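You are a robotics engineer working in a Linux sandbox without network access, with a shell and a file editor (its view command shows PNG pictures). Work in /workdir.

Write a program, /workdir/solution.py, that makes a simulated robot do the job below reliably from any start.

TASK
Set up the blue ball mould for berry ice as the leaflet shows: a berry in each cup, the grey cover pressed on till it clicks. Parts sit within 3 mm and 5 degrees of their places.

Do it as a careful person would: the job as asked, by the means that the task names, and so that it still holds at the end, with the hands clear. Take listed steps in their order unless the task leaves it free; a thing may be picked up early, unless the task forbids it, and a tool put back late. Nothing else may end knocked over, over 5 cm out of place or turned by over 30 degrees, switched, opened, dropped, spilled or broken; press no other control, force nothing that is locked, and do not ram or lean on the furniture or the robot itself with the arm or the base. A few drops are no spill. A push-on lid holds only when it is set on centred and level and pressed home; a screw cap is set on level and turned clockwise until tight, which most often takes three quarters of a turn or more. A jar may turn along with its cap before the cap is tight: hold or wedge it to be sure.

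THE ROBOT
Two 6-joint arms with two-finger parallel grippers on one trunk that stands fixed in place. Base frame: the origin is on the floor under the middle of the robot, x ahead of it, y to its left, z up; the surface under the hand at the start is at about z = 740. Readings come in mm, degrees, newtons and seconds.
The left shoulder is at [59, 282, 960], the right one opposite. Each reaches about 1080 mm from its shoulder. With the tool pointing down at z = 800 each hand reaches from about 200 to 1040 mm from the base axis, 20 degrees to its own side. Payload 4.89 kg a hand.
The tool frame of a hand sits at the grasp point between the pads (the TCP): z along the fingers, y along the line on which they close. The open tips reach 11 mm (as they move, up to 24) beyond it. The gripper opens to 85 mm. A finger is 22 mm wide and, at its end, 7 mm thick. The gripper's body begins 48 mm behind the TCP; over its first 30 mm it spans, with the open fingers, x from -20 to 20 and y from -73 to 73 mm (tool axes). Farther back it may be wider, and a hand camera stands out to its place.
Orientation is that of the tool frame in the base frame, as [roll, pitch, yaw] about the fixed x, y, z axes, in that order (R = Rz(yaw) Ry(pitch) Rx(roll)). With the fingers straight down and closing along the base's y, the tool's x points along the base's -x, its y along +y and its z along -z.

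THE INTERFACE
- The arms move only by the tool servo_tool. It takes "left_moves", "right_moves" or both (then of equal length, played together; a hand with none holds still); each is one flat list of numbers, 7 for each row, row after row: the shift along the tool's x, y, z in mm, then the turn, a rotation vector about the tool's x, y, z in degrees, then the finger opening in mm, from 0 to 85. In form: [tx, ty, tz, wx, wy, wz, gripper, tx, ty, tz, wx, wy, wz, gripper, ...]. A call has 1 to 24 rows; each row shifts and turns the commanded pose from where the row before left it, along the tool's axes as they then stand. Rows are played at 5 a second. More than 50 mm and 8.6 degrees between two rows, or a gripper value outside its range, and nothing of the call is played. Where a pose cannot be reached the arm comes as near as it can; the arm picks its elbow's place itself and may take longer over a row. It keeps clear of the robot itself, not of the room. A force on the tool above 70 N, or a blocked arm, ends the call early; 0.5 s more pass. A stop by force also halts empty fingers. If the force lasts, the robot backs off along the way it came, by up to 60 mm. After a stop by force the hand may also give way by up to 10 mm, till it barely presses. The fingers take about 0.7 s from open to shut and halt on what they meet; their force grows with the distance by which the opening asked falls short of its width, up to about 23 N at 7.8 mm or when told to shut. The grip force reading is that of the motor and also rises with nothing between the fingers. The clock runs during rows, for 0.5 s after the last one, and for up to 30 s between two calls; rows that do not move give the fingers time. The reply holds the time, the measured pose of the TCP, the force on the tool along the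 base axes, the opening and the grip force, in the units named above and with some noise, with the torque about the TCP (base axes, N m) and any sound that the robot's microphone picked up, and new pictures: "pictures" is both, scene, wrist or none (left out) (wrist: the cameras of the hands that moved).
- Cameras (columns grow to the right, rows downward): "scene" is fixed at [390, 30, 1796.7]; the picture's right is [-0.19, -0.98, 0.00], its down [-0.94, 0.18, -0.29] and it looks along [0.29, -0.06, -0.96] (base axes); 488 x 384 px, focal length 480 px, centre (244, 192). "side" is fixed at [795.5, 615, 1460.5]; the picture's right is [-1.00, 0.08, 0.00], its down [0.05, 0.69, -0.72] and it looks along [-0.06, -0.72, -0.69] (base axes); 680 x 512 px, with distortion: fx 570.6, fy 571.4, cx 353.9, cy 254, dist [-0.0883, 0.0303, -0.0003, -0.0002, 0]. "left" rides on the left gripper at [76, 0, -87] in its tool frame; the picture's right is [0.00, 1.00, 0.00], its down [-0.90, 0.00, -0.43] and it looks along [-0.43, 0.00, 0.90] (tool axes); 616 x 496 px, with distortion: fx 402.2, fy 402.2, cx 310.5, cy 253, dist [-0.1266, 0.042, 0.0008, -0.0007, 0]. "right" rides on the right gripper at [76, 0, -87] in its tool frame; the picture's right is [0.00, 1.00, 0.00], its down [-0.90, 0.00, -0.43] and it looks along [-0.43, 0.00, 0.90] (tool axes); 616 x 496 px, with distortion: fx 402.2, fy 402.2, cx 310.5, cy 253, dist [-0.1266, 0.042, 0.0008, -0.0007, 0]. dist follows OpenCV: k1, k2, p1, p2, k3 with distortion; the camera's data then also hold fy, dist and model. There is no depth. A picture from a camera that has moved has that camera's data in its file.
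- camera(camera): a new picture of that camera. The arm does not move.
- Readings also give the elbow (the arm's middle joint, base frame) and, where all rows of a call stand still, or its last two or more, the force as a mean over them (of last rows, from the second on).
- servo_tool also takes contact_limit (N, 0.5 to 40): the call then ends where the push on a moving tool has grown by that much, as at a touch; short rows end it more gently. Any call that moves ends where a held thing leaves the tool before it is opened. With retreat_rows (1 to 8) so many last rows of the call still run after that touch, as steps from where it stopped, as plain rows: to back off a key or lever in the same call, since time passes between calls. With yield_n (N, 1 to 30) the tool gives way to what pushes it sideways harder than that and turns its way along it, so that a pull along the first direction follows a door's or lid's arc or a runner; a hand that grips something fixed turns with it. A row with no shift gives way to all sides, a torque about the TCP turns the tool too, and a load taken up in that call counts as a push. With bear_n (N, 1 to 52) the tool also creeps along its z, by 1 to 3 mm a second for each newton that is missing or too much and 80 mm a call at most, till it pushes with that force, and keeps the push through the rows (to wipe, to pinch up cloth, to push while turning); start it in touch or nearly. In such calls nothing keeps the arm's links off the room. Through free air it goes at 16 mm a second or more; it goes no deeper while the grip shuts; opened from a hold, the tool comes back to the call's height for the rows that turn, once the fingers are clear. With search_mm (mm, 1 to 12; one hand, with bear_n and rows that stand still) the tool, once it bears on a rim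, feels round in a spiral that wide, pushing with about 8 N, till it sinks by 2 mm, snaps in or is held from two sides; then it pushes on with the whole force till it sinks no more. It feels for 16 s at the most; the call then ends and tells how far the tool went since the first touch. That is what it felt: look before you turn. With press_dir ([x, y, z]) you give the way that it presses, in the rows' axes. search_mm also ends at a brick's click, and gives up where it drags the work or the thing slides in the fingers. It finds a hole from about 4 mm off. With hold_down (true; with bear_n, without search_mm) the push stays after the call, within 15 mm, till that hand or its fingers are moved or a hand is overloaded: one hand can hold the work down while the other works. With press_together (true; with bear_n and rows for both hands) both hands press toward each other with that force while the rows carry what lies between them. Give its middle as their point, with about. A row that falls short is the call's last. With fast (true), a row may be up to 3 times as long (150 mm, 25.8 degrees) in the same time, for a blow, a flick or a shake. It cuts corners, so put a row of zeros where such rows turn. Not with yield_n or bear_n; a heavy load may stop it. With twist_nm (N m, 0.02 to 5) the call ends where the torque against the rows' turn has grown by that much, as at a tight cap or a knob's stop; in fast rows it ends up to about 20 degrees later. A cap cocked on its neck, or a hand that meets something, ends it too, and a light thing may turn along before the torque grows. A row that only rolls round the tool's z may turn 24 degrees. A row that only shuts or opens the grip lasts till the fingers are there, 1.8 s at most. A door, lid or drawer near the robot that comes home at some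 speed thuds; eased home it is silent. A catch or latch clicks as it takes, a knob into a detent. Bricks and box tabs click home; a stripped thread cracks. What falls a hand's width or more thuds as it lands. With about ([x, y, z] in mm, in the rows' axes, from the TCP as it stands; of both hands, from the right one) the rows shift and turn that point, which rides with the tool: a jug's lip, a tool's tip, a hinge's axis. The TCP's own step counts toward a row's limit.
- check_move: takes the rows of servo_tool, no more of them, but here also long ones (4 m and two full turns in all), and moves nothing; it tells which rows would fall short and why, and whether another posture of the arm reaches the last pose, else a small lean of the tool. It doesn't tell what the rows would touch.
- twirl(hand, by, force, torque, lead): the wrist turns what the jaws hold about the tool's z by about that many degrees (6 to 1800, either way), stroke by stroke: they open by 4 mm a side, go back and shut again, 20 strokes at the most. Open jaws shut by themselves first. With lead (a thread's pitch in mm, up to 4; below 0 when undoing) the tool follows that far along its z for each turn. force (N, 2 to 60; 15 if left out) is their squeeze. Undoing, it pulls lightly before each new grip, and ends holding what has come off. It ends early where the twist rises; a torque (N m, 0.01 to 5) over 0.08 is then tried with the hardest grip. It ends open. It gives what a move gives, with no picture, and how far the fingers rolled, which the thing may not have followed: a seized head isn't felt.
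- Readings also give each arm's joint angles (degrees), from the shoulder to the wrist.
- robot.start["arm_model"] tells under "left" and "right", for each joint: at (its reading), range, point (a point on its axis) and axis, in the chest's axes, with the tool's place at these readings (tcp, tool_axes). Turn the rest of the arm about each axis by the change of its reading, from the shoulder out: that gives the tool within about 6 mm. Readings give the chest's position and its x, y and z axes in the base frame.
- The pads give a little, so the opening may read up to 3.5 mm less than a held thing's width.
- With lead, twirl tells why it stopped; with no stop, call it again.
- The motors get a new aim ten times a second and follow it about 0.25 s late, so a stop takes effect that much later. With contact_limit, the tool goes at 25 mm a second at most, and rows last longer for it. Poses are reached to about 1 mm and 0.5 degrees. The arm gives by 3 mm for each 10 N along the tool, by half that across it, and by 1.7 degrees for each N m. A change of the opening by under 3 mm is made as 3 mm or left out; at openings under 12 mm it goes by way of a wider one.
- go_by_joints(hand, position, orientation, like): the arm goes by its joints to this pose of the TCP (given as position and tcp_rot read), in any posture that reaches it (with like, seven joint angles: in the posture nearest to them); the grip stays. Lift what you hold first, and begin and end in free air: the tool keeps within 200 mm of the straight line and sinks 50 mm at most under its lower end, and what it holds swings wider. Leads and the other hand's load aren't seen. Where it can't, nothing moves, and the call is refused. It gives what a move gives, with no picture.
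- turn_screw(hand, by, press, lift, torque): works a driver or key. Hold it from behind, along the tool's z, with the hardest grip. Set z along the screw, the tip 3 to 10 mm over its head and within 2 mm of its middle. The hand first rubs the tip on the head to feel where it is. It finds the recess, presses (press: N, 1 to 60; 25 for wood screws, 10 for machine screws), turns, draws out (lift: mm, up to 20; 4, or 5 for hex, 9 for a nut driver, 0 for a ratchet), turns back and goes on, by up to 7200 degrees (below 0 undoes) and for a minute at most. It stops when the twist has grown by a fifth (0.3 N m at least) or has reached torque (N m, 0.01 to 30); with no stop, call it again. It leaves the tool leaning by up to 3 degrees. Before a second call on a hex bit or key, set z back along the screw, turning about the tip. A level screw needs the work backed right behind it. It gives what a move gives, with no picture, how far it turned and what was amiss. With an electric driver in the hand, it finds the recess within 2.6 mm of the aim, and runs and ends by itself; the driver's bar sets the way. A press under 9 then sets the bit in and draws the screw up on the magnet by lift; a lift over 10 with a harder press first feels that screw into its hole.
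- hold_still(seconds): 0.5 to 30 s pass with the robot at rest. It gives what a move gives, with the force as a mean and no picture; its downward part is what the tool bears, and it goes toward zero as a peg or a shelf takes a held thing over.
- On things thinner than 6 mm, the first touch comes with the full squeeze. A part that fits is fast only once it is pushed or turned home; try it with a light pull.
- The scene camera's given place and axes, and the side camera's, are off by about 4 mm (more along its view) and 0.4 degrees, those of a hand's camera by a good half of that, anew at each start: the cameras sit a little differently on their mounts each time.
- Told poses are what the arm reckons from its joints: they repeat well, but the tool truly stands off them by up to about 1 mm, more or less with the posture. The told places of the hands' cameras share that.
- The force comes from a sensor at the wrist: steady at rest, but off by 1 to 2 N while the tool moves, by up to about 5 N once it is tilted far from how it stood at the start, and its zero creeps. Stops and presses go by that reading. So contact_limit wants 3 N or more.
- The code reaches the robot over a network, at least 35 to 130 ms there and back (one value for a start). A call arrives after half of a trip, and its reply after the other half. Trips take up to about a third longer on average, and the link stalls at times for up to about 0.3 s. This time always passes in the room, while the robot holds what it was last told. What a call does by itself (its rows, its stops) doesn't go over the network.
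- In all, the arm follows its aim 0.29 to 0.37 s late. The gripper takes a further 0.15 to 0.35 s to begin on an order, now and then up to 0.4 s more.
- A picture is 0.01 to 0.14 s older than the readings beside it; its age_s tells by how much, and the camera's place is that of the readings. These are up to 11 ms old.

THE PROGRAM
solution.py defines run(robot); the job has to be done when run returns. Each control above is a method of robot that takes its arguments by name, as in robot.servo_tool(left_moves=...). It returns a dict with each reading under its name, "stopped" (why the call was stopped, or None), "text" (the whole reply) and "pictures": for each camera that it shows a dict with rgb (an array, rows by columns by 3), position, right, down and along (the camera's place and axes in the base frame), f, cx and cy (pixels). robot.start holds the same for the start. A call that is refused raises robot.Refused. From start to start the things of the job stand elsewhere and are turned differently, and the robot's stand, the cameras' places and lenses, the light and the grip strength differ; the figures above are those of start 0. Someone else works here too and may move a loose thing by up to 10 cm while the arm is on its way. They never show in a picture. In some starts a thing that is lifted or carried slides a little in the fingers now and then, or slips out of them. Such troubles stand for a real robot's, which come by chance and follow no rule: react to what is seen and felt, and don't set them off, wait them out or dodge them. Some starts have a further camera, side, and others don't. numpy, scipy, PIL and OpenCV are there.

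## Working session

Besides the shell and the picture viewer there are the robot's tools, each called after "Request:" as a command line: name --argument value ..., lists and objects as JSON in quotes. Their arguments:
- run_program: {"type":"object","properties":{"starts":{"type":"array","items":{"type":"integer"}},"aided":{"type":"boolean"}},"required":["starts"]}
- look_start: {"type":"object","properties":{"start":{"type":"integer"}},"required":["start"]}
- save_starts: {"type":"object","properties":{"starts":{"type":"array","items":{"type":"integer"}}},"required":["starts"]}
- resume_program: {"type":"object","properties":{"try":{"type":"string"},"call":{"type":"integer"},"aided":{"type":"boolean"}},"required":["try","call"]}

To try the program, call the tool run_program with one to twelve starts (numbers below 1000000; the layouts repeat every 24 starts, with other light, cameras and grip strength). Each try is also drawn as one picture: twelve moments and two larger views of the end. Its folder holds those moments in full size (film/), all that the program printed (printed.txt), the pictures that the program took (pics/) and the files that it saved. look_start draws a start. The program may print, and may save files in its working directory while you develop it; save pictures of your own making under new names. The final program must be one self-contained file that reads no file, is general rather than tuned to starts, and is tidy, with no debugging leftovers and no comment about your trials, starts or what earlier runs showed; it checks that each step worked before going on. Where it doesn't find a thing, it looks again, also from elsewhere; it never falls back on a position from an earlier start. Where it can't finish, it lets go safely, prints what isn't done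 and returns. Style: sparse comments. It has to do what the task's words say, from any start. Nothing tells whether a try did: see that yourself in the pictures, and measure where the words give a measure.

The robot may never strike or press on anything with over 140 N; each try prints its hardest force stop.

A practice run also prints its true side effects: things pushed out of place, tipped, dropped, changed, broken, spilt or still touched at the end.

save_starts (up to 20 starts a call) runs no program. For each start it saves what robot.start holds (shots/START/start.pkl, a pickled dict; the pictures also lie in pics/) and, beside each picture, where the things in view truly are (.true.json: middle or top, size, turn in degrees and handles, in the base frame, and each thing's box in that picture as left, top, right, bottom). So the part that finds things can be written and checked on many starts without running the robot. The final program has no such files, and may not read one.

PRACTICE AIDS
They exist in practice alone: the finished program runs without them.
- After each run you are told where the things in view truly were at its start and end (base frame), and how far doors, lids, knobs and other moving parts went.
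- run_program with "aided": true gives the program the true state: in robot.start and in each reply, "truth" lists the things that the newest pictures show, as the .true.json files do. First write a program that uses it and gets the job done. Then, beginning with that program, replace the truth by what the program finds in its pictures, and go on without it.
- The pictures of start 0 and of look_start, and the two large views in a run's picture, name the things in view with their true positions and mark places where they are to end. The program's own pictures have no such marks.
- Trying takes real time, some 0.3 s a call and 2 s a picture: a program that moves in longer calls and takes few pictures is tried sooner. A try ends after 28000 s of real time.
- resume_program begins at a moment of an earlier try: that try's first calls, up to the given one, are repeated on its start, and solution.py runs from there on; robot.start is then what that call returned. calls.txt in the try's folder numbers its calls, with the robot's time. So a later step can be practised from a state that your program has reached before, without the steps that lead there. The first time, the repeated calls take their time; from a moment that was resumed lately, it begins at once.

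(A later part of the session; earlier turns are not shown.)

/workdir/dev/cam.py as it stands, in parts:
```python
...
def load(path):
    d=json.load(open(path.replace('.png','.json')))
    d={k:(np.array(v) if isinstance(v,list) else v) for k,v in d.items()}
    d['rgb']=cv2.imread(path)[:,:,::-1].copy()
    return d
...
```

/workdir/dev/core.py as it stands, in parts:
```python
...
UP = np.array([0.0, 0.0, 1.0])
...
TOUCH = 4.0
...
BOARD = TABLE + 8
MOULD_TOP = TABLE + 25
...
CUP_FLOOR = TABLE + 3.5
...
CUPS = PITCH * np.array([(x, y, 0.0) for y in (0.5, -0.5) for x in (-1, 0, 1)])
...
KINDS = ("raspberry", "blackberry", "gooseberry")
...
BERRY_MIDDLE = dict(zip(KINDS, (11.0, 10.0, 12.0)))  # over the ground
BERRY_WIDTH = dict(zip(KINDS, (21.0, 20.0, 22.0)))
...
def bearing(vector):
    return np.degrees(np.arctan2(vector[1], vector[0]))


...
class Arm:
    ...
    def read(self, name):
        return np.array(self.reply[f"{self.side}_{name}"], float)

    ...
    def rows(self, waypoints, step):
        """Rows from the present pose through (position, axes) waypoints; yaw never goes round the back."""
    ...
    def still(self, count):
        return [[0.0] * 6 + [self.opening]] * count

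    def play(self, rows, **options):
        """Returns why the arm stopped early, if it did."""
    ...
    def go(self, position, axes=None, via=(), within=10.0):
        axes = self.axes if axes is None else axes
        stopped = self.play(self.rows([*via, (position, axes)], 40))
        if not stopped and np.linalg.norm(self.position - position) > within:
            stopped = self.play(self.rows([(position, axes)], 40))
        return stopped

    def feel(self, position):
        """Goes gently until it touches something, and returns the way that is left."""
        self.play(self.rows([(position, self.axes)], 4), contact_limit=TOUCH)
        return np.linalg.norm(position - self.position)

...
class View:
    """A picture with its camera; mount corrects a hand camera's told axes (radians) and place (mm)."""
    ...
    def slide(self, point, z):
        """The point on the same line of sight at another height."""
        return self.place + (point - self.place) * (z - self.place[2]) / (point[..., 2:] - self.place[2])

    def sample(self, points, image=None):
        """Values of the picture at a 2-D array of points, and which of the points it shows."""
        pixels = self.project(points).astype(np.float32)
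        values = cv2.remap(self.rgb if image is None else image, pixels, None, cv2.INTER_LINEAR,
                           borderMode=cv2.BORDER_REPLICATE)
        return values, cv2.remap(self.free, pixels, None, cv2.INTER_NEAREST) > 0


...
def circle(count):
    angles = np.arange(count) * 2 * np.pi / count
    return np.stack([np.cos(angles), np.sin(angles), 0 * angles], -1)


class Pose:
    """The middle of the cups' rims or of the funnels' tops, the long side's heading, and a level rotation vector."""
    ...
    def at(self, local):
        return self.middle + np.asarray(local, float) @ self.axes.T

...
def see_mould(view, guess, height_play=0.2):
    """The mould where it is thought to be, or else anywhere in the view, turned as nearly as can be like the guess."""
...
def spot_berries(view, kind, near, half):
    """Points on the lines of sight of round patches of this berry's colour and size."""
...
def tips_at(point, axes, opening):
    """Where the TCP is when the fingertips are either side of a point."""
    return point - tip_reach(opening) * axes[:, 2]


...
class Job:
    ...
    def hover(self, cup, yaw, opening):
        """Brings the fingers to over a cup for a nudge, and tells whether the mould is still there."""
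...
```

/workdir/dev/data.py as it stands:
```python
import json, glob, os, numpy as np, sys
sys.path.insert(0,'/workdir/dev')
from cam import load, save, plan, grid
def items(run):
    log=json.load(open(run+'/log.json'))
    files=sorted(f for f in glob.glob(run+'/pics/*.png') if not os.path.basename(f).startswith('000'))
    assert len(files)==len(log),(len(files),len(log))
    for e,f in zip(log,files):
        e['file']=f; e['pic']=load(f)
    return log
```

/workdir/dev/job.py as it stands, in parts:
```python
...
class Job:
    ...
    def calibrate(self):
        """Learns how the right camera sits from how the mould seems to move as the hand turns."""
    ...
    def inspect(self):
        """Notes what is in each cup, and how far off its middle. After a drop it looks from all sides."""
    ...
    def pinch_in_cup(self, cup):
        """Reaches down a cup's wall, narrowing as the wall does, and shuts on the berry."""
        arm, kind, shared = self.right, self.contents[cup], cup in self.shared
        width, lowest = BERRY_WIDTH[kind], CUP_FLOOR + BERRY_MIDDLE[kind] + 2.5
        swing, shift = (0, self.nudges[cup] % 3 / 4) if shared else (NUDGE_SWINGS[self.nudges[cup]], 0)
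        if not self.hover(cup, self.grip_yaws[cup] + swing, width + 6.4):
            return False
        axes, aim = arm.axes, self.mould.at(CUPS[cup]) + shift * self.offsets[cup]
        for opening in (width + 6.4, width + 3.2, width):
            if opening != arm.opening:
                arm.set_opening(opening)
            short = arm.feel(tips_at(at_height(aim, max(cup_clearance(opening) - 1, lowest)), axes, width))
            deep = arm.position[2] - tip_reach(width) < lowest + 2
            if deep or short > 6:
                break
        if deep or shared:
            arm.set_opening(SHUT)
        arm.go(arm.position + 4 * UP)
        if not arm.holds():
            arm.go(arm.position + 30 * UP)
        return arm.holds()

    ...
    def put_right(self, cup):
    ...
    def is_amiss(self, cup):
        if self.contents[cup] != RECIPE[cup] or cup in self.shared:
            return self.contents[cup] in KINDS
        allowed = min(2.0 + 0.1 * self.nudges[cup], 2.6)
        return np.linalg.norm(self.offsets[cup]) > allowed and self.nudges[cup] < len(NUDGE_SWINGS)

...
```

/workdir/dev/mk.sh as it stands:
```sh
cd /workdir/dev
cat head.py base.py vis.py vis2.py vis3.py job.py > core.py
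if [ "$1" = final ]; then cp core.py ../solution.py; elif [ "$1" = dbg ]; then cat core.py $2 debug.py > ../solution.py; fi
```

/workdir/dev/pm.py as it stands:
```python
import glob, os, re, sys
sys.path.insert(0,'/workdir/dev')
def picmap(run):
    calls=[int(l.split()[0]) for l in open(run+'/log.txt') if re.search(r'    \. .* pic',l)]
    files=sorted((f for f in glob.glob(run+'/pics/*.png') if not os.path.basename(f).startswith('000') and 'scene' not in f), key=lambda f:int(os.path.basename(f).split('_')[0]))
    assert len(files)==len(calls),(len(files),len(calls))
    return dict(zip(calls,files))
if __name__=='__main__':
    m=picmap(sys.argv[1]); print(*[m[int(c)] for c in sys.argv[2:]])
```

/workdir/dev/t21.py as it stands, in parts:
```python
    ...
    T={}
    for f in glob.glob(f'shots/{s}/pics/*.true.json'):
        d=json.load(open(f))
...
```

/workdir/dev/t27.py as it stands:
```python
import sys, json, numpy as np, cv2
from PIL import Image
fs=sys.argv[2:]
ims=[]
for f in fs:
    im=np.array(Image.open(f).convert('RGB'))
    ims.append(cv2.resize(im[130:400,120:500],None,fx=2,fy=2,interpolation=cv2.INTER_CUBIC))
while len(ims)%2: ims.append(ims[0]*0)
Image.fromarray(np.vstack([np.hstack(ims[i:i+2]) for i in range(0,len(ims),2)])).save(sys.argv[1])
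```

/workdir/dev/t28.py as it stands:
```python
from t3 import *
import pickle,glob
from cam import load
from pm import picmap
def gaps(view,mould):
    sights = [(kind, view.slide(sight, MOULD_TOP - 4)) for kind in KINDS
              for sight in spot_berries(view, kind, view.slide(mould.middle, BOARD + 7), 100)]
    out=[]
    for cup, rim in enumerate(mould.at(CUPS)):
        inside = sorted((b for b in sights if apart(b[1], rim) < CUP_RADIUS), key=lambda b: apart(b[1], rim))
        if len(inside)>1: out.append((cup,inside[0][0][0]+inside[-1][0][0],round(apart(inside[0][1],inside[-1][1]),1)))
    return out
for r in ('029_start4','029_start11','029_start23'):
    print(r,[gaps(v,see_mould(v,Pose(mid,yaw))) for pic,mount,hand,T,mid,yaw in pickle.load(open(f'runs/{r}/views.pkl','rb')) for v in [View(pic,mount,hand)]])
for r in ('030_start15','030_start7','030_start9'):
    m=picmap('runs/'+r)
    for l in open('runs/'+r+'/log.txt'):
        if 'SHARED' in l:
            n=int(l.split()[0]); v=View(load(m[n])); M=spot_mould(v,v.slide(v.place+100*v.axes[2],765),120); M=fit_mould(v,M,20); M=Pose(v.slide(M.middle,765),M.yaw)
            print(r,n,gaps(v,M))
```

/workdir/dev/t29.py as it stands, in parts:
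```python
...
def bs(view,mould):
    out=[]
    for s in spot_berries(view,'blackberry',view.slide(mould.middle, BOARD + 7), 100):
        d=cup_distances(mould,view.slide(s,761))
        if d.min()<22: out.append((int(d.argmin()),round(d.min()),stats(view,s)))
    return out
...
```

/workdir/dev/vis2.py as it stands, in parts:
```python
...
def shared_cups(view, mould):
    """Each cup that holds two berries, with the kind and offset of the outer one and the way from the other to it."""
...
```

```bash
cd /workdir && cat > dev/t30.py <<'E'
from t3 import *
import glob,json
from cam import load
vals=[]
for d in sorted(glob.glob('shots/*')):
    for cam in ('scene','left','right'):
        for f in glob.glob(d+f'/pics/*{cam}.png'):
            v=View(load(f)); T=json.load(open(f.replace('.png','.true.json'))); T=T if isinstance(T,list) else T['things']
            for t in T:
                if 'blackberry' in t['name']:
                    S=spot_berries(v,'blackberry',np.array(t['centre']),60)
                    if S:
                        g=cv2.GaussianBlur(v.rgb,None,1.0); rg,_=v.sample(S[0]+np.array([circle(24)*r for r in (1,3,5,7)]),g)
                        vals.append((round(float(np.median(rg.reshape(-1,3),0).max()/v.white*100),1),d,cam))
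vals.sort(); print(len(vals),vals[:8],vals[-3:])
E
python3 dev/t30.py
```

```text
102 [(4.8, 'shots/15', 'scene'), (5.3, 'shots/1', 'scene'), (5.9, 'shots/22', 'left'), (6.1, 'shots/15', 'scene'), (6.6, 'shots/1', 'left'), (6.7, 'shots/15', 'left'), (6.9, 'shots/11', 'left'), (7.0, 'shots/10', 'scene')] [(16.3, 'shots/8', 'right'), (16.4, 'shots/18', 'right'), (16.7, 'shots/23', 'right')]
```

```bash
cd /workdir && grep -l -i "arm_model\|resume" dev/x*.py; python3 - <<'E'
import re
p='/workdir/dev/vis2.py'; s=open(p).read()
old=s[s.index('    sights = [(kind, view.slide(sight, MOULD_TOP - 4))'):s.index('    for cup, rim in enumerate(mould.at(CUPS)):')]
new='''    near, smooth = view.slide(mould.middle, BOARD + 7), cv2.GaussianBlur(view.rgb, None, 3)
    sights = [(kind, view.slide(sight, MOULD_TOP - 4)) for kind in KINDS for sight in spot_berries(view, kind, near, 100)
              if view.sample(sight[None, None], smooth)[0].max() > 0.06 * view.white]  # not a shadow
'''
open(p,'w').write(s.replace(old,new))
p='/workdir/dev/job.py'; s=open(p).read()
s=s.replace('''        width, lowest = BERRY_WIDTH[kind], CUP_FLOOR + BERRY_MIDDLE[kind] + 2.5
''','''        width, lowest = BERRY_WIDTH[kind], CUP_FLOOR + max(BERRY_MIDDLE[kind] + 2.5 - 2 * self.nudges[cup], 12)
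''')
open(p,'w').write(s)
E
cat > dev/x13.py <<'E'


def run(robot):
    job = Job(robot)
    job.right.opening = job.right.width
    job.calibrate()
    for _ in range(16):
        job.inspect()
        amiss = [c for c in range(6) if job.is_amiss(c)]
        if not amiss: break
        job.put_right(amiss[0])
E
sh dev/mk.sh dbg x13.py; python3 - <<'E'
import sys; sys.argv=['x']
exec(open('/workdir/dev/t28.py').read().split('def gaps')[0].replace('from t3','import sys; sys.path.insert(0,"/workdir/dev")\nfrom t3'))
for r in ('029_start4','029_start11','029_start23'):
    print(r,[[c[0] for c in shared_cups(v,see_mould(v,Pose(mid,yaw)))] for pic,mount,hand,T,mid,yaw in pickle.load(open(f'runs/{r}/views.pkl','rb')) for v in [View(pic,mount,hand)]])
E
```

```text
029_start4 [[0, 4], [0, 2, 4], [0, 2, 4], [0, 2, 4]]
029_start11 [[0, 2, 4], [0, 2, 4], [0, 2, 4], [0, 2, 4]]
029_start23 [[0, 2, 4], [0, 2, 4], [0, 4], [0, 2, 4]]
```

Request:
resume_program --try "030_start15" --call 211 --aided true

```text
start 15: the program ran to its end; ended at 612 s after 155 calls; force stops 0; side effects: none; picture: runs/031_start15/film.png
truly, at the start (base frame, mm): blue ball mould middle [828.0, -56.0, 753.0], turned -172.0 degrees; frozen raspberry middle [703.0, 91.0, 759.0], turned 98.0 degrees; frozen raspberry middle [723.0, 301.0, 759.0], turned 46.0 degrees; frozen blackberry middle [724.0, 241.0, 758.0], turned -179.0 degrees; frozen blackberry middle [894.0, 268.0, 758.0], turned -125.0 degrees; frozen gooseberry middle [794.0, 322.0, 752.0], turned -125.0 degrees; frozen gooseberry middle [741.0, 83.0, 760.0], turned 174.0 degrees; grey dome cover middle [804.0, -293.0, 767.0], turned -113.0 degrees; white berry board middle [800.0, 185.0, 745.0], turned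 -96.0 degrees; green cover board middle [810.0, -314.0, 745.0], turned -95.0 degrees
truly, at the end (base frame, mm): blue ball mould middle [832.0, -59.0, 753.0], turned -172.0 degrees; frozen raspberry middle [776.0, -40.0, 755.0], turned 107.0 degrees; frozen raspberry middle [888.0, -79.0, 755.0], turned 14.0 degrees; frozen blackberry middle [831.0, -33.0, 753.0], turned 99.0 degrees; frozen blackberry middle [835.0, -86.0, 754.0], turned -76.0 degrees; frozen gooseberry middle [794.0, 322.0, 752.0], turned -125.0 degrees; frozen gooseberry middle [881.0, -24.0, 754.0], turned 45.0 degrees; grey dome cover middle [804.0, -293.0, 767.0], turned -113.0 degrees; berry ice leaflet middle [1057.0, -88.0, 873.0], turned -89.0 degrees; white berry board middle [800.0, 185.0, 745.0], turned -96.0 degrees; green cover board middle [810.0, -314.0, 745.0], turned -95.0 degrees
nudges [0, 0, 12, 0, 0, 0] events 21:LEFTg12 100:LEFTg12
```

```bash
cd /workdir && grep -v -E "see_mould|cup_contents|long_axis|g85" runs/031_start15/log.txt | sed -E 's/ +/ /g; s/STOP stopped in row . \(right hand\)//; s/\| [0145][rb] [^|]*//g' | cut -c1-170 | sed -n '8,130p'
```

```text
 0 382.2 TRUTH grey dome cover [804.0, -293.0, 767.0] yaw -113.0 tilt 0
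 0 382.2 TRUTH berry ice leaflet [1057.0, -88.0, 873.0] yaw -89.0 tilt 0
 0 382.2 TRUTH white berry board [800.0, 185.0, 745.0] yaw -96.0 tilt 0
 0 382.2 TRUTH green cover board [810.0, -314.0, 745.0] yaw -95.0 tilt 0
 3 0.0 loose_berries(,V3,raspberry,[ 800. -150. 748.],600) -> [[885.7 -72.9 755. ],[772.6 -35.1 755. ]]
 3 0.0 loose_berries(,V3,blackberry,[ 800. -150. 748.],600) -> [[828.7 -80.2 755. ],[823.1 -25.8 755. ]]
 3 0.0 loose_berries(,V3,gooseberry,[ 800. -150. 748.],600) -> [[872.9 -21.8 755. ],[792.2 325.7 755. ]]
 3 0.0 spot_mould(V3,[ 800. -150. 748.],600) -> P([827.5 -52.5 765. ],8.0,[0. 0.])
 11 407.7 solve_mount() -> [[-0. 0. 0. 0.3 -2. -6.1],0.11]
 13 410.1 INSPECT | 2g [-4.5 -1.8] T[-5.1 -2.8]t100 
 14 411.8 . r n4 g28 [879.8 -26.4 811.4] w28.1 gf0 F[ 0.2 -1.1 -0.2]
 15 412.8 . r n1 g28 [879.9 -26.6 811.5] w28.1 gf0 F[ 0.6 -1.1 0.1] pic
 16 414.9 . r n7 g28 [881.1 -26.1 788. ] w28.1 gf0 F[-0.8 -1.9 3.7]
 16 414.9 feel(right,[880.1 -25.8 786.5]) -> 1.88
 17 416.3 . r n3 g25 [881. -26. 785.8] w25.4 gf0 F[ 0.7 -0.7 -0.3]
 18 417.2 . r n1 g25 [880.2 -25.9 783.7] w25.4 gf0 F[ 0.4 -0.9 1.2]
 18 417.2 feel(right,[880.1 -25.8 782.6]) -> 1.10
 19 419.6 . r n3 g12 [880.3 -25.6 785.7] w15.6 gf12 F[ 0.7 -1.9 4.2] HELD [ 6.7 0.3 31.7] t98
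 20 420.5 . r n1 g12 [880. -25.7 787.7] w10.9 gf2 F[ 0.4 -1.8 1.9]
 21 421.6 . r n1 g12 [880. -25.6 817.5] w13.3 gf0 F[ 0.7 -1.1 -0.3] : the held thing left the tool; the commanded pose is now the measured one
 21 421.6 pinch_in_cup(,2) -> False
 23 424.1 INSPECT | 2g [-4.6 -1.6] T[-5.1 -1.8]t100 
 24 426.5 . r n4 g28 [879.5 -26.1 811.4] w28.9 gf0 F[ 0.2 -1.2 0.3]
 25 427.4 . r n1 g28 [879.5 -26.2 811.4] w28.9 gf0 F[ 0.1 -1.1 0.2] pic
 26 429.9 . r n7 g28 [880.3 -25.1 787.5] w28.9 gf0 F[ 0.7 -0.6 0.6] : the force on the tool changed by as much as was asked; the commanded pose now l
 26 429.9 feel(right,[879.8 -25.5 786.5]) -> 1.23
 27 431.2 . r n3 g25 [880.3 -25.1 787.5] w25.0 gf0 F[ 0.6 -1. 0.3]
 28 432.4 . r n2 g25 [880.4 -25. 783.6] w25.0 gf0 F[-0.2 -0.7 1.2]
 28 432.4 feel(right,[879.8 -25.5 782.6]) -> 1.27
 29 433.7 . r n3 g22 [880.2 -25.2 783. ] w21.8 gf0 F[ 0.6 -1.6 0.9]
 30 435.0 . r n1 g22 [879.9 -25.5 782.9] w21.8 gf0 F[ 0.5 -2.1 1.1] : the force on the tool changed by as much as was asked; the commanded pose now l
 30 435.0 feel(right,[879.8 -25.5 779.8]) -> 3.13
 31 435.9 . r n1 g22 [879.6 -25.7 786.3] w21.8 gf0 F[ 0.6 -1.2 0. ]
 32 436.9 . r n1 g22 [879.9 -25.8 816.3] w21.8 gf0 F[ 0. -1.1 -0.5]
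 32 436.9 pinch_in_cup(,2) -> False
 34 440.0 INSPECT | 2g [-4.7 -1.5] T[-5.1 -1.8]t100 
 35 442.4 . r n4 g28 [878.8 -26.5 810.9] w28.5 gf0 F[ 0.7 -1. 0. ]
 36 443.3 . r n1 g28 [878.7 -26.5 810.9] w28.5 gf0 F[ 0.5 -1. 0.1] pic
 37 445.5 . r n7 g28 [879.4 -24.6 786.6] w28.5 gf0 F[ 0.5 -1.2 -0.6]
 37 445.5 feel(right,[879.8 -25.3 786.5]) -> 0.80
 38 446.9 . r n3 g25 [879.4 -24.7 786.8] w25.4 gf0 F[ 0.4 -1.3 -0.1]
 39 448.0 . r n2 g25 [880.3 -24.6 783.1] w25.4 gf0 F[ 0.2 -1.3 0.7]
 39 448.0 feel(right,[879.8 -25.3 782.6]) -> 0.94
 40 449.3 . r n3 g22 [880.3 -24.5 783.3] w22.2 gf0 F[ 0.3 -1.1 0.5]
 41 450.6 . r n2 g22 [879.8 -24.7 782.4] w22.2 gf1 F[ 0. -0.7 1.2] : the force on the tool changed by as much as was asked; the commanded pose now l
 41 450.6 feel(right,[879.8 -25.3 779.3]) -> 3.18
 42 451.5 . r n1 g22 [880. -24.7 786.6] w21.8 gf0 F[ 0.5 -1. -0.1]
 43 452.5 . r n1 g22 [880. -24.8 816.9] w21.8 gf0 F[ 0.2 -1.5 -0.8]
 43 452.5 pinch_in_cup(,2) -> False
 45 455.0 INSPECT | 2g [-4.6 -1.6] T[-5.1 -2.8]t100 
 46 457.3 . r n4 g28 [879.6 -26. 811.1] w28.1 gf0 F[ 0.6 -1.1 -0.2]
 47 458.3 . r n1 g28 [879.6 -26.1 811.2] w28.1 gf0 F[ 0.6 -1.2 -0.1] pic
 48 460.5 . r n7 g28 [879.8 -25.3 786.5] w28.1 gf0 F[-0.1 -1.5 0.4]
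 48 460.5 feel(right,[879.9 -25.6 786.5]) -> 0.35
 49 461.8 . r n3 g25 [879.8 -25.4 786.6] w25.0 gf0 F[ 0.1 -1.5 0.5]
 50 462.8 . r n1 g25 [879.7 -26.1 782.9] w25.0 gf0 F[ 0.2 -1.4 0.1]
 50 462.8 feel(right,[879.9 -25.6 782.6]) -> 0.56
 51 464.1 . r n3 g22 [879.7 -26.1 783. ] w21.8 gf0 F[-0.2 -1.4 0.5]
 52 465.3 . r n1 g22 [879.7 -25.8 782.2] w21.8 gf0 F[ 0.5 -0.6 -0.4] : the force on the tool changed by as much as was asked; the commanded pose now l
 52 465.3 feel(right,[879.9 -25.6 779.3]) -> 2.94
 53 466.2 . r n1 g22 [879.9 -26. 786.8] w21.8 gf0 F[ 0.4 -0.4 -0.6]
 54 467.2 . r n1 g22 [879.7 -26. 816.2] w21.8 gf0 F[ 0.8 -1.3 0.1]
 54 467.2 pinch_in_cup(,2) -> False
 56 469.8 INSPECT | 2g [-4.9 -0.2] T[-5.1 -0.8]t100 
 57 472.2 . r n4 g28 [879.8 -26.1 811.5] w28.5 gf0 F[ 0.7 -1.1 -0.4]
 58 473.1 . r n1 g28 [879.8 -26.1 811.5] w28.5 gf0 F[ 0.7 -1.4 -0.5] pic
 59 475.3 . r n7 g28 [880.1 -26.2 786.8] w28.5 gf0 F[ 0.2 -1.4 -0.5]
 59 475.3 feel(right,[880. -25.3 786.5]) -> 0.96
 60 476.7 . r n3 g25 [880.4 -25.1 786.8] w25.4 gf0 F[ 0.2 -1.2 -0.2]
 61 477.8 . r n2 g25 [880. -25.8 782.9] w25.7 gf0 F[ 0.7 -0.9 0.1]
 61 477.8 feel(right,[880. -25.3 782.6]) -> 0.57
 62 479.1 . r n3 g22 [880. -25.7 782. ] w22.2 gf0 F[ 0. -1.1 -0.2]
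 63 480.1 . r n1 g22 [880. -25.3 781.3] w22.2 gf0 F[ 0.2 -1.1 2.1]
 63 480.1 feel(right,[880. -25.3 779.3]) -> 2.03
 64 481.0 . r n1 g22 [880.1 -25.5 782.9] w22.2 gf0 F[ 0.4 -1.5 0.2]
 65 482.0 . r n1 g22 [880.2 -25.5 813.8] w22.2 gf0 F[ 0.3 -1.3 -0.2]
 65 482.0 pinch_in_cup(,2) -> False
 66 482.9 . r n1 g22 [879.3 -25.6 830. ] w22.2 gf0 F[ 0.7 -0.8 -0.5]
 68 485.9 INSPECT | 2g [-4.9 -0.2] T[-5.1 -0.8]t100 
 69 488.2 . r n4 g28 [879.4 -26. 811.1] w28.5 gf0 F[ 0.1 -0.5 -0.2]
 70 489.2 . r n1 g28 [879.4 -26. 811.2] w28.5 gf0 F[ 0.4 -0.4 0.3] pic
 71 491.4 . r n7 g28 [880.2 -25.6 786.5] w28.5 gf0 F[ 0.7 -0.8 0.2]
 71 491.4 feel(right,[879.9 -25.4 786.5]) -> 0.35
 72 492.7 . r n3 g25 [880.2 -25.6 786.5] w25.7 gf0 F[ 1. -0.9 0.1]
 73 493.7 . r n1 g25 [880. -25.3 783.7] w25.7 gf0 F[ 0.3 -0.7 2.1]
 73 493.7 feel(right,[879.9 -25.4 782.6]) -> 1.09
 74 495.0 . r n3 g22 [879.5 -24.8 783.6] w21.8 gf1 F[-0.5 0. 2.8]
 75 496.3 . r n2 g22 [879.6 -24.8 783.5] w21.8 gf1 F[ 0.1 -0.8 1. ] : the force on the tool changed by as much as was asked; the commanded pose now l
 75 496.3 feel(right,[879.9 -25.4 779.3]) -> 4.28
 76 497.2 . r n1 g22 [879.5 -24.9 787.3] w21.4 gf0 F[ 0.5 -1.3 -0.7]
 77 498.2 . r n1 g22 [879.1 -24.9 816.6] w21.4 gf0 F[ 0.4 -1.2 -1.1]
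 77 498.2 pinch_in_cup(,2) -> False
 79 501.3 INSPECT | 2g [-4.5 -0.9] T[-4.1 -1.8]t100 
 80 503.5 . r n6 g28 [879.5 -26.1 811. ] w28.5 gf0 F[ 1. -1. -0.1]
 81 504.4 . r n1 g28 [879.6 -26.1 811. ] w28.5 gf0 F[ 1.2 -0.8 0.2] pic
 82 506.6 . r n7 g28 [880.4 -25.5 786.3] w28.5 gf0 F[ 0.4 -0.8 0.4]
 82 506.6 feel(right,[879.9 -25.4 786.5]) -> 0.54
 83 507.9 . r n3 g25 [880.4 -25.5 786.3] w25.7 gf0 F[ 0.3 -0.9 0.3]
 84 508.9 . r n1 g25 [880.2 -25.5 783.7] w25.7 gf0 F[ 0.1 -1.4 0.8]
 84 508.9 feel(right,[879.9 -25.4 782.6]) -> 1.14
 85 510.2 . r n3 g22 [880.2 -25.4 784.3] w22.6 gf1 F[-0.6 -2.2 2.8]
 86 511.5 . r n2 g22 [879.9 -26.5 783.7] w22.6 gf0 F[-0.2 -1.9 1.2] : the force on the tool changed by as much as was asked; the commanded pose now l
 86 511.5 feel(right,[879.9 -25.4 779.3]) -> 4.57
 87 512.4 . r n1 g22 [880.1 -25.3 786.6] w22.2 gf0 F[ 0.7 -1.5 -1. ]
 88 513.4 . r n1 g22 [879.9 -25.3 816.7] w22.2 gf0 F[ 0.5 -1. -0.6]
 88 513.4 pinch_in_cup(,2) -> False
 90 516.2 INSPECT | 2g [-4.3 -0.6] T[-4.1 -0.8]t100 
 91 518.0 . r n4 g28 [879.8 -26.1 811.7] w28.5 gf0 F[ 0.9 -0.9 -0.1]
 92 519.0 . r n1 g28 [880.3 -26.4 811.4] w28.5 gf0 F[ 0.6 -1.2 -0.4] pic
 93 521.1 . r n7 g28 [880.7 -24.6 786. ] w28.5 gf0 F[ 1. -1.5 -0.1]
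 93 521.1 feel(right,[880.2 -25.4 786.5]) -> 1.00
 94 522.5 . r n3 g25 [880.6 -24.6 786.1] w25.4 gf0 F[ 1.1 -0.8 -0.2]
 95 523.5 . r n1 g25 [879.7 -25.6 783.3] w25.4 gf0 F[ 1.1 -1.4 0.7]
 95 523.5 feel(right,[880.2 -25.4 782.6]) -> 0.90
 96 524.8 . r n3 g22 [879.8 -25.6 783.3] w22.2 gf0 F[ 1.1 -1.2 0.4]
 97 526.1 . r n2 g22 [880.4 -25.3 780.8] w22.2 gf0 F[ 0.3 -1.1 -0.1] : the force on the tool changed by as much as was asked; the commanded pose now l
 97 526.1 feel(right,[880.2 -25.4 779.3]) -> 1.54
 98 528.5 TRUTH frozen gooseberry [875.0, -25.0, 755.0] yaw 11.0 tilt 106
 98 528.5 . r n3 g12 [880.8 -25.2 785. ] w16.4 gf12 F[ 0.9 -1.2 5.9] HELD [ 5.9 1.1 30. ] t106
 99 529.5 . r n1 g12 [880.3 -24.8 785.5] w16.0 gf12 F[ 0.1 -1. 2.1] HELD [ 6.3 0.7 30.5] t108
 99 529.5 pinch_in_cup(,2) -> True
100 530.4 . r n1 g12 [883.8 -25. 788.8] w10.5 gf0 F[-0.1 -1.6 -0.1] : the held thing left the tool; the commanded pose is now the measured one
101 531.6 . r n4 g12 [884.3 -25.3 788. ] w10.9 gf0 F[ 0.2 -2.2 0.2] : the force on the tool changed by as much as was asked; the commanded pose now l
```

```bash
cd /workdir && cat > dev/x14.py <<'E'


def slide(self, cup, opening, force):
    arm, offset = self.right, self.offsets[cup]
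    if self.hover(cup, bearing(offset) + 90, opening):
        start = self.mould.at(CUPS[cup]) + offset
        arm.go(tips_at(start + 7 * UP, arm.axes, opening), within=1)
        arm.feel(tips_at(start - 7 * UP, arm.axes, opening))
        arm.play(arm.still(3) + arm.rows([(arm.position - offset, arm.axes)], 1.5), bear_n=force)
        arm.go(arm.position + 25 * UP)
Job.slide = slide

def run(robot):
    job = Job(robot)
    job.right.opening = job.right.width
    job.calibrate()
    for _ in range(7):
        job.inspect()
        amiss = [c for c in range(6) if job.is_amiss(c)]
        if not amiss: break
        job.slide(amiss[0], 14.0, 2)
E
sh dev/mk.sh dbg x14.py
cat > dev/show.sh <<'E'
grep -v -E "see_mould|cup_contents|long_axis|g85|loose_b|spot_m|solve_m| 0 +[0-9.]+ +TRUTH" $1/log.txt | sed -E 's/ +/ /g; s/STOP stopped in row . \(right hand\)//; s/the force on the tool changed.*/TOUCH/; s/the held thing left.*/LEFT/' | cut -c1-200
E
```

```text
(no output)
```

Request:
resume_program --try "030_start15" --call 211 --aided true

```text
start 15: the program ran to its end; ended at 511 s after 74 calls; force stops 0; side effects: none; picture: runs/032_start15/film.png
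truly, at the start (base frame, mm): blue ball mould middle [828.0, -56.0, 753.0], turned -172.0 degrees; frozen raspberry middle [703.0, 91.0, 759.0], turned 98.0 degrees; frozen raspberry middle [723.0, 301.0, 759.0], turned 46.0 degrees; frozen blackberry middle [724.0, 241.0, 758.0], turned -179.0 degrees; frozen blackberry middle [894.0, 268.0, 758.0], turned -125.0 degrees; frozen gooseberry middle [794.0, 322.0, 752.0], turned -125.0 degrees; frozen gooseberry middle [741.0, 83.0, 760.0], turned 174.0 degrees; grey dome cover middle [804.0, -293.0, 767.0], turned -113.0 degrees; white berry board middle [800.0, 185.0, 745.0], turned -96.0 degrees; green cover board middle [810.0, -314.0, 745.0], turned -95.0 degrees
truly, at the end (base frame, mm): blue ball mould middle [831.0, -59.0, 753.0], turned -172.0 degrees; frozen raspberry middle [774.0, -41.0, 755.0], turned 108.0 degrees; frozen raspberry middle [887.0, -79.0, 755.0], turned 14.0 degrees; frozen blackberry middle [828.0, -34.0, 753.0], turned 100.0 degrees; frozen blackberry middle [833.0, -87.0, 754.0], turned -76.0 degrees; frozen gooseberry middle [794.0, 322.0, 752.0], turned -125.0 degrees; frozen gooseberry middle [877.0, -27.0, 754.0], turned 26.0 degrees; grey dome cover middle [804.0, -293.0, 767.0], turned -113.0 degrees; berry ice leaflet middle [1057.0, -88.0, 873.0], turned -89.0 degrees; white berry board middle [800.0, 185.0, 745.0], turned -96.0 degrees; green cover board middle [810.0, -314.0, 745.0], turned -95.0 degrees
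nudges [0, 0, 7, 0, 0, 0] events
```

```bash
cd /workdir && sh dev/show.sh runs/032_start15 | sed -E 's/\| [0145][rb] [^|]*//g' | head -70
```

```text
 13 410.5 INSPECT | 2g [-4.6 -1.8] T[-5.1 -2.8]t100 
 14 413.9 . r n12 g14 [880. -25.5 812.1] w13.7 gf0 F[ 0.6 -1.3 0.1]
 15 414.8 . r n1 g14 [880.2 -25.5 812. ] w13.7 gf0 F[ 0.6 -1.2 0.1] pic
 16 415.8 . r n1 g14 [876.2 -28.2 796.5] w13.7 gf0 F[ 0.9 -0.8 -0.3]
 17 417.3 . r n4 g14 [876. -28. 786.4] w13.7 gf0 F[ 0. -1.3 0.8] : TOUCH
 17 417.3 feel(right,[875.8 -27.8 782. ]) -> 4.38
 18 419.5 TRUTH frozen gooseberry [877.0, -27.0, 755.0] yaw 19.0 tilt 96
 18 419.5 . r n7 g14 [880. -25.7 788.1] w13.7 gf1 F[-0.8 -1. 4. ]
 19 420.5 . r n1 g14 [879.7 -26.4 811.2] w13.7 gf0 F[ 1.1 -1. -0.6]
 20 421.5 . r n1 g14 [879.7 -26.5 830. ] w13.7 gf0 F[ 0.9 -0.9 -0.2]
 22 425.6 INSPECT | 2g [-4.2 -1.7] T[-4.1 -2.8]t100 
 23 429.0 . r n12 g14 [880.2 -26.6 811.6] w14.4 gf0 F[ 0.6 -0.6 -0.5]
 24 430.0 . r n1 g14 [880.2 -26.5 811.6] w14.4 gf0 F[ 0.6 -0.5 -0.4] pic
 25 430.9 . r n1 g14 [876.1 -28.2 797. ] w14.4 gf0 F[ 0.7 -1. -0.2]
 26 432.7 . r n4 g14 [876.4 -27.9 786. ] w14.4 gf1 F[ 0.5 -0.9 1.1] : TOUCH
 26 432.7 feel(right,[876. -28.1 782. ]) -> 4.00
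 27 434.9 . r n7 g14 [879.1 -26.2 786.9] w14.8 gf1 F[-1.2 -0.8 2.3]
 28 435.8 . r n1 g14 [879.6 -26.5 810.5] w14.4 gf0 F[ 0.7 -1.6 -0.3]
 29 436.8 . r n1 g14 [879.6 -26.1 830.1] w14.4 gf0 F[ 0.2 -1.2 -0.6]
 31 441.0 INSPECT | 2g [-3.8 -1.6] T[-4.1 -2.8]t100 
 32 444.3 . r n12 g14 [880.8 -26.9 812.3] w14.0 gf0 F[ 0. -1.1 0.3]
 33 445.3 . r n1 g14 [880.8 -27. 812. ] w14.0 gf0 F[ 0. -1.4 0.4] pic
 34 446.4 . r n1 g14 [876.5 -27.5 796.3] w14.0 gf0 F[-0.1 -1.6 -0.2]
 35 448.2 . r n4 g14 [876.7 -27.1 785.9] w14.8 gf2 F[ 0.8 -1.3 1.1] : TOUCH
 35 448.2 feel(right,[876.5 -27.8 782. ]) -> 3.93
 36 450.1 . r n6 g14 [880.2 -25.9 786.9] w14.8 gf1 F[-1.7 -1.2 4.6]
 37 451.1 . r n1 g14 [880. -26.2 809.9] w14.4 gf0 F[ 0.9 -0.8 0.1]
 38 452.0 . r n1 g14 [880.3 -26.1 829.8] w14.4 gf0 F[ 0.4 -1.4 -0.1]
 40 456.1 INSPECT | 2g [-3.4 -1.7] T[-3.1 -2.8]t100 
 41 459.3 . r n11 g14 [880.2 -26.7 811.6] w14.0 gf0 F[ 0.5 -1.1 -0.1]
 42 460.2 . r n1 g14 [880.1 -26.8 811.1] w14.0 gf0 F[ 0.6 -1. -0.2] pic
 43 461.2 . r n1 g14 [876.6 -28.2 795.8] w14.0 gf0 F[ 0.4 -0.9 0. ]
 44 463.0 . r n4 g14 [878.4 -28.2 786.1] w14.4 gf0 F[ 0.2 -1.4 0.7] : TOUCH
 44 463.0 feel(right,[877.2 -28. 782. ]) -> 4.24
 45 464.9 . r n6 g14 [880.3 -26.7 786.5] w14.4 gf1 F[-0.9 -2.1 3.4]
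 46 466.0 . r n1 g14 [880.6 -26.1 810.1] w14.0 gf0 F[ 0.2 -0.6 -0.5]
 47 466.9 . r n1 g14 [880.3 -26.4 829.9] w14.0 gf0 F[ 0.3 -0.9 -0.5]
 49 470.8 INSPECT | 2g [-3.2 -1.4] T[-2.1 -2.8]t100 
 50 473.9 . r n11 g14 [880.1 -26.9 812.7] w14.4 gf0 F[ 1.2 -0.8 -0.2]
 51 474.9 . r n1 g14 [880.1 -27.3 811.6] w14.4 gf0 F[ 1.2 -0.5 -0.1] pic
 52 475.9 . r n1 g14 [877.3 -26.8 796.8] w14.4 gf0 F[ 0.2 -0.2 -0.1]
 53 476.9 . r n1 g14 [877.6 -28. 795.6] w14.4 gf0 F[ 0.1 -0.8 -0.4]
 54 478.6 . r n4 g14 [878.1 -27.7 786.5] w14.4 gf0 F[ 0.4 -1.2 0.2] : TOUCH
 54 478.6 feel(right,[877.4 -27.5 782. ]) -> 4.52
 55 480.5 . r n6 g14 [880.8 -26.4 786.4] w14.8 gf1 F[-1.4 -2.1 3.5]
 56 481.5 . r n1 g14 [880.8 -26.4 810. ] w14.4 gf0 F[ 0.6 -1.3 -0.1]
 57 482.4 . r n1 g14 [880.4 -26.4 829.3] w14.4 gf0 F[ 1.1 -1.5 -0.5]
 59 486.3 INSPECT | 2g [-2.9 -1.2] T[-3.1 -1.8]t100 
 60 489.6 . r n12 g14 [879.5 -27. 811.6] w14.4 gf0 F[ 0.9 -1.2 -0.1]
 61 490.6 . r n1 g14 [879.5 -27. 811.6] w14.4 gf0 F[ 0.6 -1.6 0.2] pic
 62 491.6 . r n1 g14 [877.6 -27.5 796.4] w14.4 gf0 F[ 0.7 -1. -0.3]
 63 493.2 . r n4 g14 [878.1 -26.7 786.4] w14.4 gf0 F[ 1.2 -0.8 0.4] : TOUCH
 63 493.2 feel(right,[877.5 -27.4 782. ]) -> 4.46
 64 495.2 . r n6 g14 [879.3 -26.2 786.2] w14.8 gf1 F[-0.4 -0.9 2.2]
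 65 496.1 . r n1 g14 [879.7 -26. 810.4] w14.4 gf0 F[ 0.5 -1.3 -0.5]
 66 497.1 . r n1 g14 [879.9 -26.1 829.9] w14.4 gf0 F[ 0.7 -1.1 -0.7]
 68 501.3 INSPECT | 2g [-3. -1.2] T[-3.1 -1.8]t100 
 69 504.6 . r n12 g14 [880.6 -26.1 812.2] w14.4 gf0 F[ 0.7 -2. 0. ]
 70 505.5 . r n1 g14 [880.6 -26.1 812.2] w14.4 gf0 F[ 0.4 -1.9 0.4] pic
 71 506.5 . r n1 g14 [877.7 -26.8 795.8] w14.4 gf0 F[ 1. -0.8 0.1]
 72 508.2 . r n4 g14 [879.1 -27.8 786.3] w14.4 gf0 F[ 0.2 -1.3 0.8] : TOUCH
 72 508.2 feel(right,[877.8 -27.5 782. ]) -> 4.48
 73 510.2 . r n6 g14 [880.5 -26.8 786.5] w14.8 gf1 F[-1.5 -1. 3.1]
 74 511.2 . r n1 g14 [881.1 -26.8 810. ] w14.4 gf0 F[ 0.3 -1.3 -0.6]
```

```bash
cd /workdir && cat > dev/x14.py <<'E'


def slide(self, cup, opening, force):
    arm, offset = self.right, self.offsets[cup]
    way = -offset / np.linalg.norm(offset)
    if self.hover(cup, bearing(way), opening):
        start = self.mould.at(CUPS[cup]) + offset - 2 * way
        arm.go(tips_at(start + 7 * UP, arm.axes, opening))
        arm.feel(tips_at(start - 7 * UP, arm.axes, opening))
        arm.play(arm.still(3) + arm.rows([(arm.position - 2 * offset, arm.axes)], 2), bear_n=force)
        arm.go(arm.position + 25 * UP)
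Job.slide = slide

def run(robot):
    job = Job(robot)
    job.right.opening = job.right.width
    job.calibrate()
    for _ in range(10):
        job.inspect()
        amiss = [c for c in range(6) if job.is_amiss(c)]
        if not amiss: break
        job.slide(amiss[0], 0.0, 3)
E
sh dev/mk.sh dbg x14.py
```

```text
(no output)
```

Request:
resume_program --try "030_start15" --call 211 --aided true

```text
start 15: the program ran to its end; ended at 553 s after 100 calls; force stops 0; side effects: none; picture: runs/033_start15/film.png
truly, at the start (base frame, mm): blue ball mould middle [828.0, -56.0, 753.0], turned -172.0 degrees; frozen raspberry middle [703.0, 91.0, 759.0], turned 98.0 degrees; frozen raspberry middle [723.0, 301.0, 759.0], turned 46.0 degrees; frozen blackberry middle [724.0, 241.0, 758.0], turned -179.0 degrees; frozen blackberry middle [894.0, 268.0, 758.0], turned -125.0 degrees; frozen gooseberry middle [794.0, 322.0, 752.0], turned -125.0 degrees; frozen gooseberry middle [741.0, 83.0, 760.0], turned 174.0 degrees; grey dome cover middle [804.0, -293.0, 767.0], turned -113.0 degrees; white berry board middle [800.0, 185.0, 745.0], turned -96.0 degrees; green cover board middle [810.0, -314.0, 745.0], turned -95.0 degrees
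truly, at the end (base frame, mm): blue ball mould middle [830.0, -60.0, 753.0], turned -172.0 degrees; frozen raspberry middle [774.0, -41.0, 755.0], turned 108.0 degrees; frozen raspberry middle [887.0, -79.0, 755.0], turned 14.0 degrees; frozen blackberry middle [828.0, -34.0, 753.0], turned 100.0 degrees; frozen blackberry middle [833.0, -87.0, 754.0], turned -76.0 degrees; frozen gooseberry middle [794.0, 322.0, 752.0], turned -125.0 degrees; frozen gooseberry middle [876.0, -21.0, 754.0], turned -92.0 degrees; grey dome cover middle [804.0, -293.0, 767.0], turned -113.0 degrees; berry ice leaflet middle [1057.0, -88.0, 873.0], turned -89.0 degrees; white berry board middle [800.0, 185.0, 745.0], turned -96.0 degrees; green cover board middle [810.0, -314.0, 745.0], turned -95.0 degrees
nudges [0, 0, 10, 0, 0, 0] events
```

Request:
resume_program --try "030_start7" --call 165 --aided true

```text
start 7: the program ran to its end; ended at 292 s after 1 calls; force stops 0; side effects: none; picture: runs/034_start7/film.png
truly, at the start (base frame, mm): blue ball mould middle [882.0, -92.0, 753.0], turned -164.0 degrees; frozen raspberry middle [785.0, 305.0, 759.0], turned 127.0 degrees; frozen raspberry middle [742.0, 282.0, 759.0], turned 132.0 degrees; frozen blackberry middle [845.0, 210.0, 758.0], turned -114.0 degrees; frozen blackberry middle [809.0, 144.0, 758.0], turned 136.0 degrees; frozen gooseberry middle [876.0, 167.0, 760.0], turned 22.0 degrees; frozen gooseberry middle [978.0, 250.0, 752.0], turned -57.0 degrees; grey dome cover middle [811.0, -395.0, 767.0], turned -162.0 degrees; white berry board middle [828.0, 209.0, 745.0], turned -89.0 degrees; green cover board middle [814.0, -349.0, 745.0], turned -75.0 degrees
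truly, at the end (base frame, mm): blue ball mould middle [882.0, -92.0, 753.0], turned -164.0 degrees; frozen raspberry middle [936.0, -98.0, 753.0], turned 29.0 degrees; frozen raspberry middle [830.0, -84.0, 753.0], turned -29.0 degrees; frozen blackberry middle [845.0, 210.0, 758.0], turned -114.0 degrees; frozen blackberry middle [809.0, 144.0, 758.0], turned 136.0 degrees; frozen gooseberry middle [876.0, 167.0, 760.0], turned 22.0 degrees; frozen gooseberry middle [978.0, 250.0, 752.0], turned -57.0 degrees; grey dome cover middle [811.0, -395.0, 767.0], turned -162.0 degrees; berry ice leaflet middle [1118.0, -28.0, 873.0], turned -91.0 degrees; green cover board middle [814.0, -349.0, 745.0], turned -75.0 degrees; white berry board middle [828.0, 209.0, 745.0], turned -89.0 degrees
position[2], 0, 100))
    ~~~~~~~~~~~~~^^^^^^^^^^^^^^^^^^^^^^^^^^^^^^^^^^^^^^^^^
  File "solution.py", line 182, in back_off
    return self.go(self.position - distance * self.axes[:, 2])
           ~~~~~~~^^^^^^^^^^^^^^^^^^^^^^^^^^^^^^^^^^^^^^^^^^^^
  File "solution.py", line 171, in go
    stopped = self.play(self.rows([*via, (position, axes)], 40))
  File "solution.py", line 164, in play
    self.reply = self.robot.servo_tool(**{f"{self.side}_moves": moves}, **options)
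                 ~~~~~~~~~~~~~~~~~~~~~^^^^^^^^^^^^^^^^^^^^^^^^^^^^^^^^^^^^^^^^^^^^
  File "solution.py", line 1265, in servo_tool
    r = self.r.servo_tool(**k); _N[0] += 1; self.note(r)
           ~~~~~~~~~~~~^^
Refused: 85.1 is not a number from 0 to 85

nudges [0, 0, 0, 0, 0, 0] events
```

```bash
cd /workdir && sed -i 's/job.right.opening = job.right.width/job.right.opening = min(job.right.width, 85)/' dev/x13.py dev/x14.py && sh dev/mk.sh dbg x14.py && sh dev/show.sh runs/033_start15 | sed -E 's/\| [0145][rb] [^|]*//g' | grep -E "INSPECT|TRUTH| n(8|9|10|11) g0 .*78" | head -50
```

```text
 13 410.5 INSPECT | 2g [-4.5 -1.8] T[-5.1 -2.8]t100 
 18 418.2 TRUTH frozen gooseberry [879.0, -27.0, 755.0] yaw 147.0 tilt 85
 18 418.2 . r n8 g0 [883. -24.8 789.7] w0.0 gf16 F[-0.1 -1.4 3.1]
 22 422.4 INSPECT | 2g [-4.7 -1.7] T[-5.1 -2.8]t100 
 27 430.8 . r n9 g0 [882.6 -24.9 789.8] w0.0 gf16 F[ 0.4 -1. 3.8]
 28 431.8 TRUTH frozen gooseberry [878.0, -22.0, 754.0] yaw -96.0 tilt 100
 31 435.1 INSPECT | 2g [-1.3 4.2] T[-1.1 3.2]t100 
 36 444.2 . r n8 g0 [881.4 -28.2 789.7] w0.0 gf16 F[ 0.4 -0.3 3.7]
 40 450.2 INSPECT | 2g [-1.4 4.6] T[-1.1 3.2]t100 
 45 459.4 . r n8 g0 [880.4 -28.2 789.6] w0.0 gf16 F[ 0. -0.1 2.7]
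 49 465.6 INSPECT | 2g [-1.4 4.9] T[-1.1 4.2]t100 
 54 474.9 . r n9 g0 [881. -28.1 789.9] w0.0 gf16 F[-0.1 0.5 3.5]
 58 480.8 INSPECT | 2g [-1.5 5.1] T[-1.1 4.2]t100 
 63 490.4 . r n9 g0 [880.5 -28.6 789.6] w0.0 gf16 F[ 0. -0.2 3.5]
 67 496.6 INSPECT | 2g [-1.8 5.2] T[-2.1 4.2]t100 
 76 512.0 INSPECT | 2g [-2.1 5.2] T[-2.1 4.2]t100 
 85 527.2 INSPECT | 2g [-2.3 5.5] T[-2.1 5.2]t100 
 94 542.5 INSPECT | 2g [-2.8 5.4] T[-3.1 5.2]t100 
```

Request:
resume_program --try "030_start7" --call 165 --aided true

```text
start 7: the program ran to its end; ended at 418 s after 76 calls; force stops 0; side effects: none; picture: runs/035_start7/film.png
truly, at the start (base frame, mm): blue ball mould middle [882.0, -92.0, 753.0], turned -164.0 degrees; frozen raspberry middle [785.0, 305.0, 759.0], turned 127.0 degrees; frozen raspberry middle [742.0, 282.0, 759.0], turned 132.0 degrees; frozen blackberry middle [845.0, 210.0, 758.0], turned -114.0 degrees; frozen blackberry middle [809.0, 144.0, 758.0], turned 136.0 degrees; frozen gooseberry middle [876.0, 167.0, 760.0], turned 22.0 degrees; frozen gooseberry middle [978.0, 250.0, 752.0], turned -57.0 degrees; grey dome cover middle [811.0, -395.0, 767.0], turned -162.0 degrees; white berry board middle [828.0, 209.0, 745.0], turned -89.0 degrees; green cover board middle [814.0, -349.0, 745.0], turned -75.0 degrees
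truly, at the end (base frame, mm): blue ball mould middle [883.0, -92.0, 753.0], turned -164.0 degrees; frozen raspberry middle [939.0, -103.0, 754.0], turned 33.0 degrees; frozen raspberry middle [825.0, -81.0, 753.0], turned -27.0 degrees; frozen blackberry middle [845.0, 210.0, 758.0], turned -114.0 degrees; frozen blackberry middle [809.0, 144.0, 758.0], turned 136.0 degrees; frozen gooseberry middle [876.0, 167.0, 760.0], turned 22.0 degrees; frozen gooseberry middle [978.0, 250.0, 752.0], turned -57.0 degrees; grey dome cover middle [811.0, -395.0, 767.0], turned -162.0 degrees; berry ice leaflet middle [1118.0, -28.0, 873.0], turned -91.0 degrees; green cover board middle [814.0, -349.0, 745.0], turned -75.0 degrees; white berry board middle [828.0, 209.0, 745.0], turned -89.0 degrees
nudges [1, 0, 0, 0, 0, 6] events
```

```bash
cd /workdir && sh dev/show.sh runs/035_start7 | grep -E "INSPECT" | head -50; sh dev/show.sh runs/033_start15 | sed -n '19,36p' | cut -c1-140;  python3 dev/t27.py /tmp/a.png $(python3 dev/pm.py runs/033_start15 13 22 31 40)
```

```text
 13 320.1 INSPECT | 0r [ 5.9 -2.7] T[ 6.6 -2.9]t101 | 5r [-3.5 5. ] T[-4.6 4.9]t101
 22 333.2 INSPECT | 0r [0.6 0.5] T[1.6 0.1]t101 | 5r [-3.6 5. ] T[-4.6 4.9]t101
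 31 348.0 INSPECT | 0r [0.5 0.5] T[1.6 0.1]t101 | 5r [-3.4 5.2] T[-4.6 4.9]t101
 40 362.7 INSPECT | 0r [0.4 0.6] T[1.6 0.1]t101 | 5r [-2.1 2.1] T[-2.6 1.9]t82
 49 375.8 INSPECT | 0r [0.3 0.6] T[1.6 0.1]t101 | 5r [-1.9 1.7] T[-1.6 0.9]t82
 58 389.0 INSPECT | 0r [0.2 0.6] T[1.6 0.1]t101 | 5r [-3.1 4.1] T[-3.6 3.9]t101
 67 403.0 INSPECT | 0r [0.2 0.6] T[0.6 0.1]t101 | 5r [-3.1 4. ] T[-4.6 3.9]t101
 76 417.5 INSPECT | 0r [0.1 0.6] T[0.6 0.1]t101 | 5r [-1.7 1.1] T[-2.6 -0.1]t82
 28 431.8 . r n1 g0 [882.7 -25. 812.5] w0.0 gf21 F[ 0.2 -1.4 -0.6]
 29 432.8 . r n1 g0 [882.7 -25. 830.5] w0.0 gf21 F[ 0.2 -1.4 -0.1]
 31 435.1 INSPECT | 0r [0.2 0.3] T[ 0.5 -1. ]t0 | 1b [ 1.3 -0.3] T[ 1.7 -1.4]t99 | 2g [-1.3 4.2] T[-1.1 3.2]t100 | 4b [-1.2 -0.7] T[-0.7 -1.
 32 438.4 . r n12 g0 [880.4 -26.3 812.9] w0.0 gf21 F[ 0.1 -1. 0.2]
 33 439.3 . r n1 g0 [880.3 -26.2 812. ] w0.0 gf20 F[ 0.6 -1.1 -0.2] pic
 34 440.3 . r n1 g0 [878.3 -20. 796.2] w0.0 gf20 F[ 1.5 -1.4 -0.4]
 35 441.9 . r n4 g0 [878.4 -20. 789. ] w0.0 gf20 F[ 0.4 -1.2 1.3] : TOUCH
 35 441.9 feel(right,[878.1 -19.9 781.9]) -> 7.14
 36 444.2 . r n8 g0 [881.4 -28.2 789.7] w0.0 gf16 F[ 0.4 -0.3 3.7]
 37 445.1 . r n1 g0 [881.2 -28.4 813.1] w0.0 gf20 F[ 0.1 -0.9 -0.6]
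 38 446.1 . r n1 g0 [881.2 -28.4 829.7] w0.0 gf20 F[ 0.6 -0.9 -0.5]
 40 450.2 INSPECT | 0r [0.2 0.3] T[ 0.5 -1. ]t0 | 1b [ 1.3 -0.1] T[ 1.7 -1.4]t99 | 2g [-1.4 4.6] T[-1.1 3.2]t100 | 4b [-1.2 -0.6] T[-0.7 -1.
 41 453.7 . r n13 g0 [879.7 -27.1 811. ] w0.0 gf16 F[ 0.6 -0.5 -0.2]
 42 454.6 . r n1 g0 [879.5 -27.1 811.5] w0.0 gf16 F[ 0.6 -0.5 0. ] pic
 43 455.6 . r n1 g0 [878.4 -19.3 796.1] w0.0 gf16 F[ 0.2 -0.9 0.8]
 44 457.1 . r n4 g0 [878.5 -19.2 788.9] w0.0 gf16 F[ 0.6 -0.9 0.4] : TOUCH
 44 457.1 feel(right,[878. -19.2 781.9]) -> 7.06
 45 459.4 . r n8 g0 [880.4 -28.2 789.6] w0.0 gf16 F[ 0. -0.1 2.7]Traceback (most recent call last):
  File "/workdir/dev/pm.py", line 9, in <module>
    m=picmap(sys.argv[1]); print(*[m[int(c)] for c in sys.argv[2:]])
  File "/workdir/dev/pm.py", line 6, in picmap
    assert len(files)==len(calls),(len(files),len(calls))
           ^^^^^^^^^^^^^^^^^^^^^^
AssertionError: (25, 24)
Traceback (most recent call last):
  File "/workdir/dev/t27.py", line 9, in <module>
    Image.fromarray(np.vstack([np.hstack(ims[i:i+2]) for i in range(0,len(ims),2)])).save(sys.argv[1])
                    ~~~~~~~~~^^^^^^^^^^^^^^^^^^^^^^^^^^^^^^^^^^^^^^^^^^^^^^^^^^^^^^
ValueError: need at least one array to concatenate
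```

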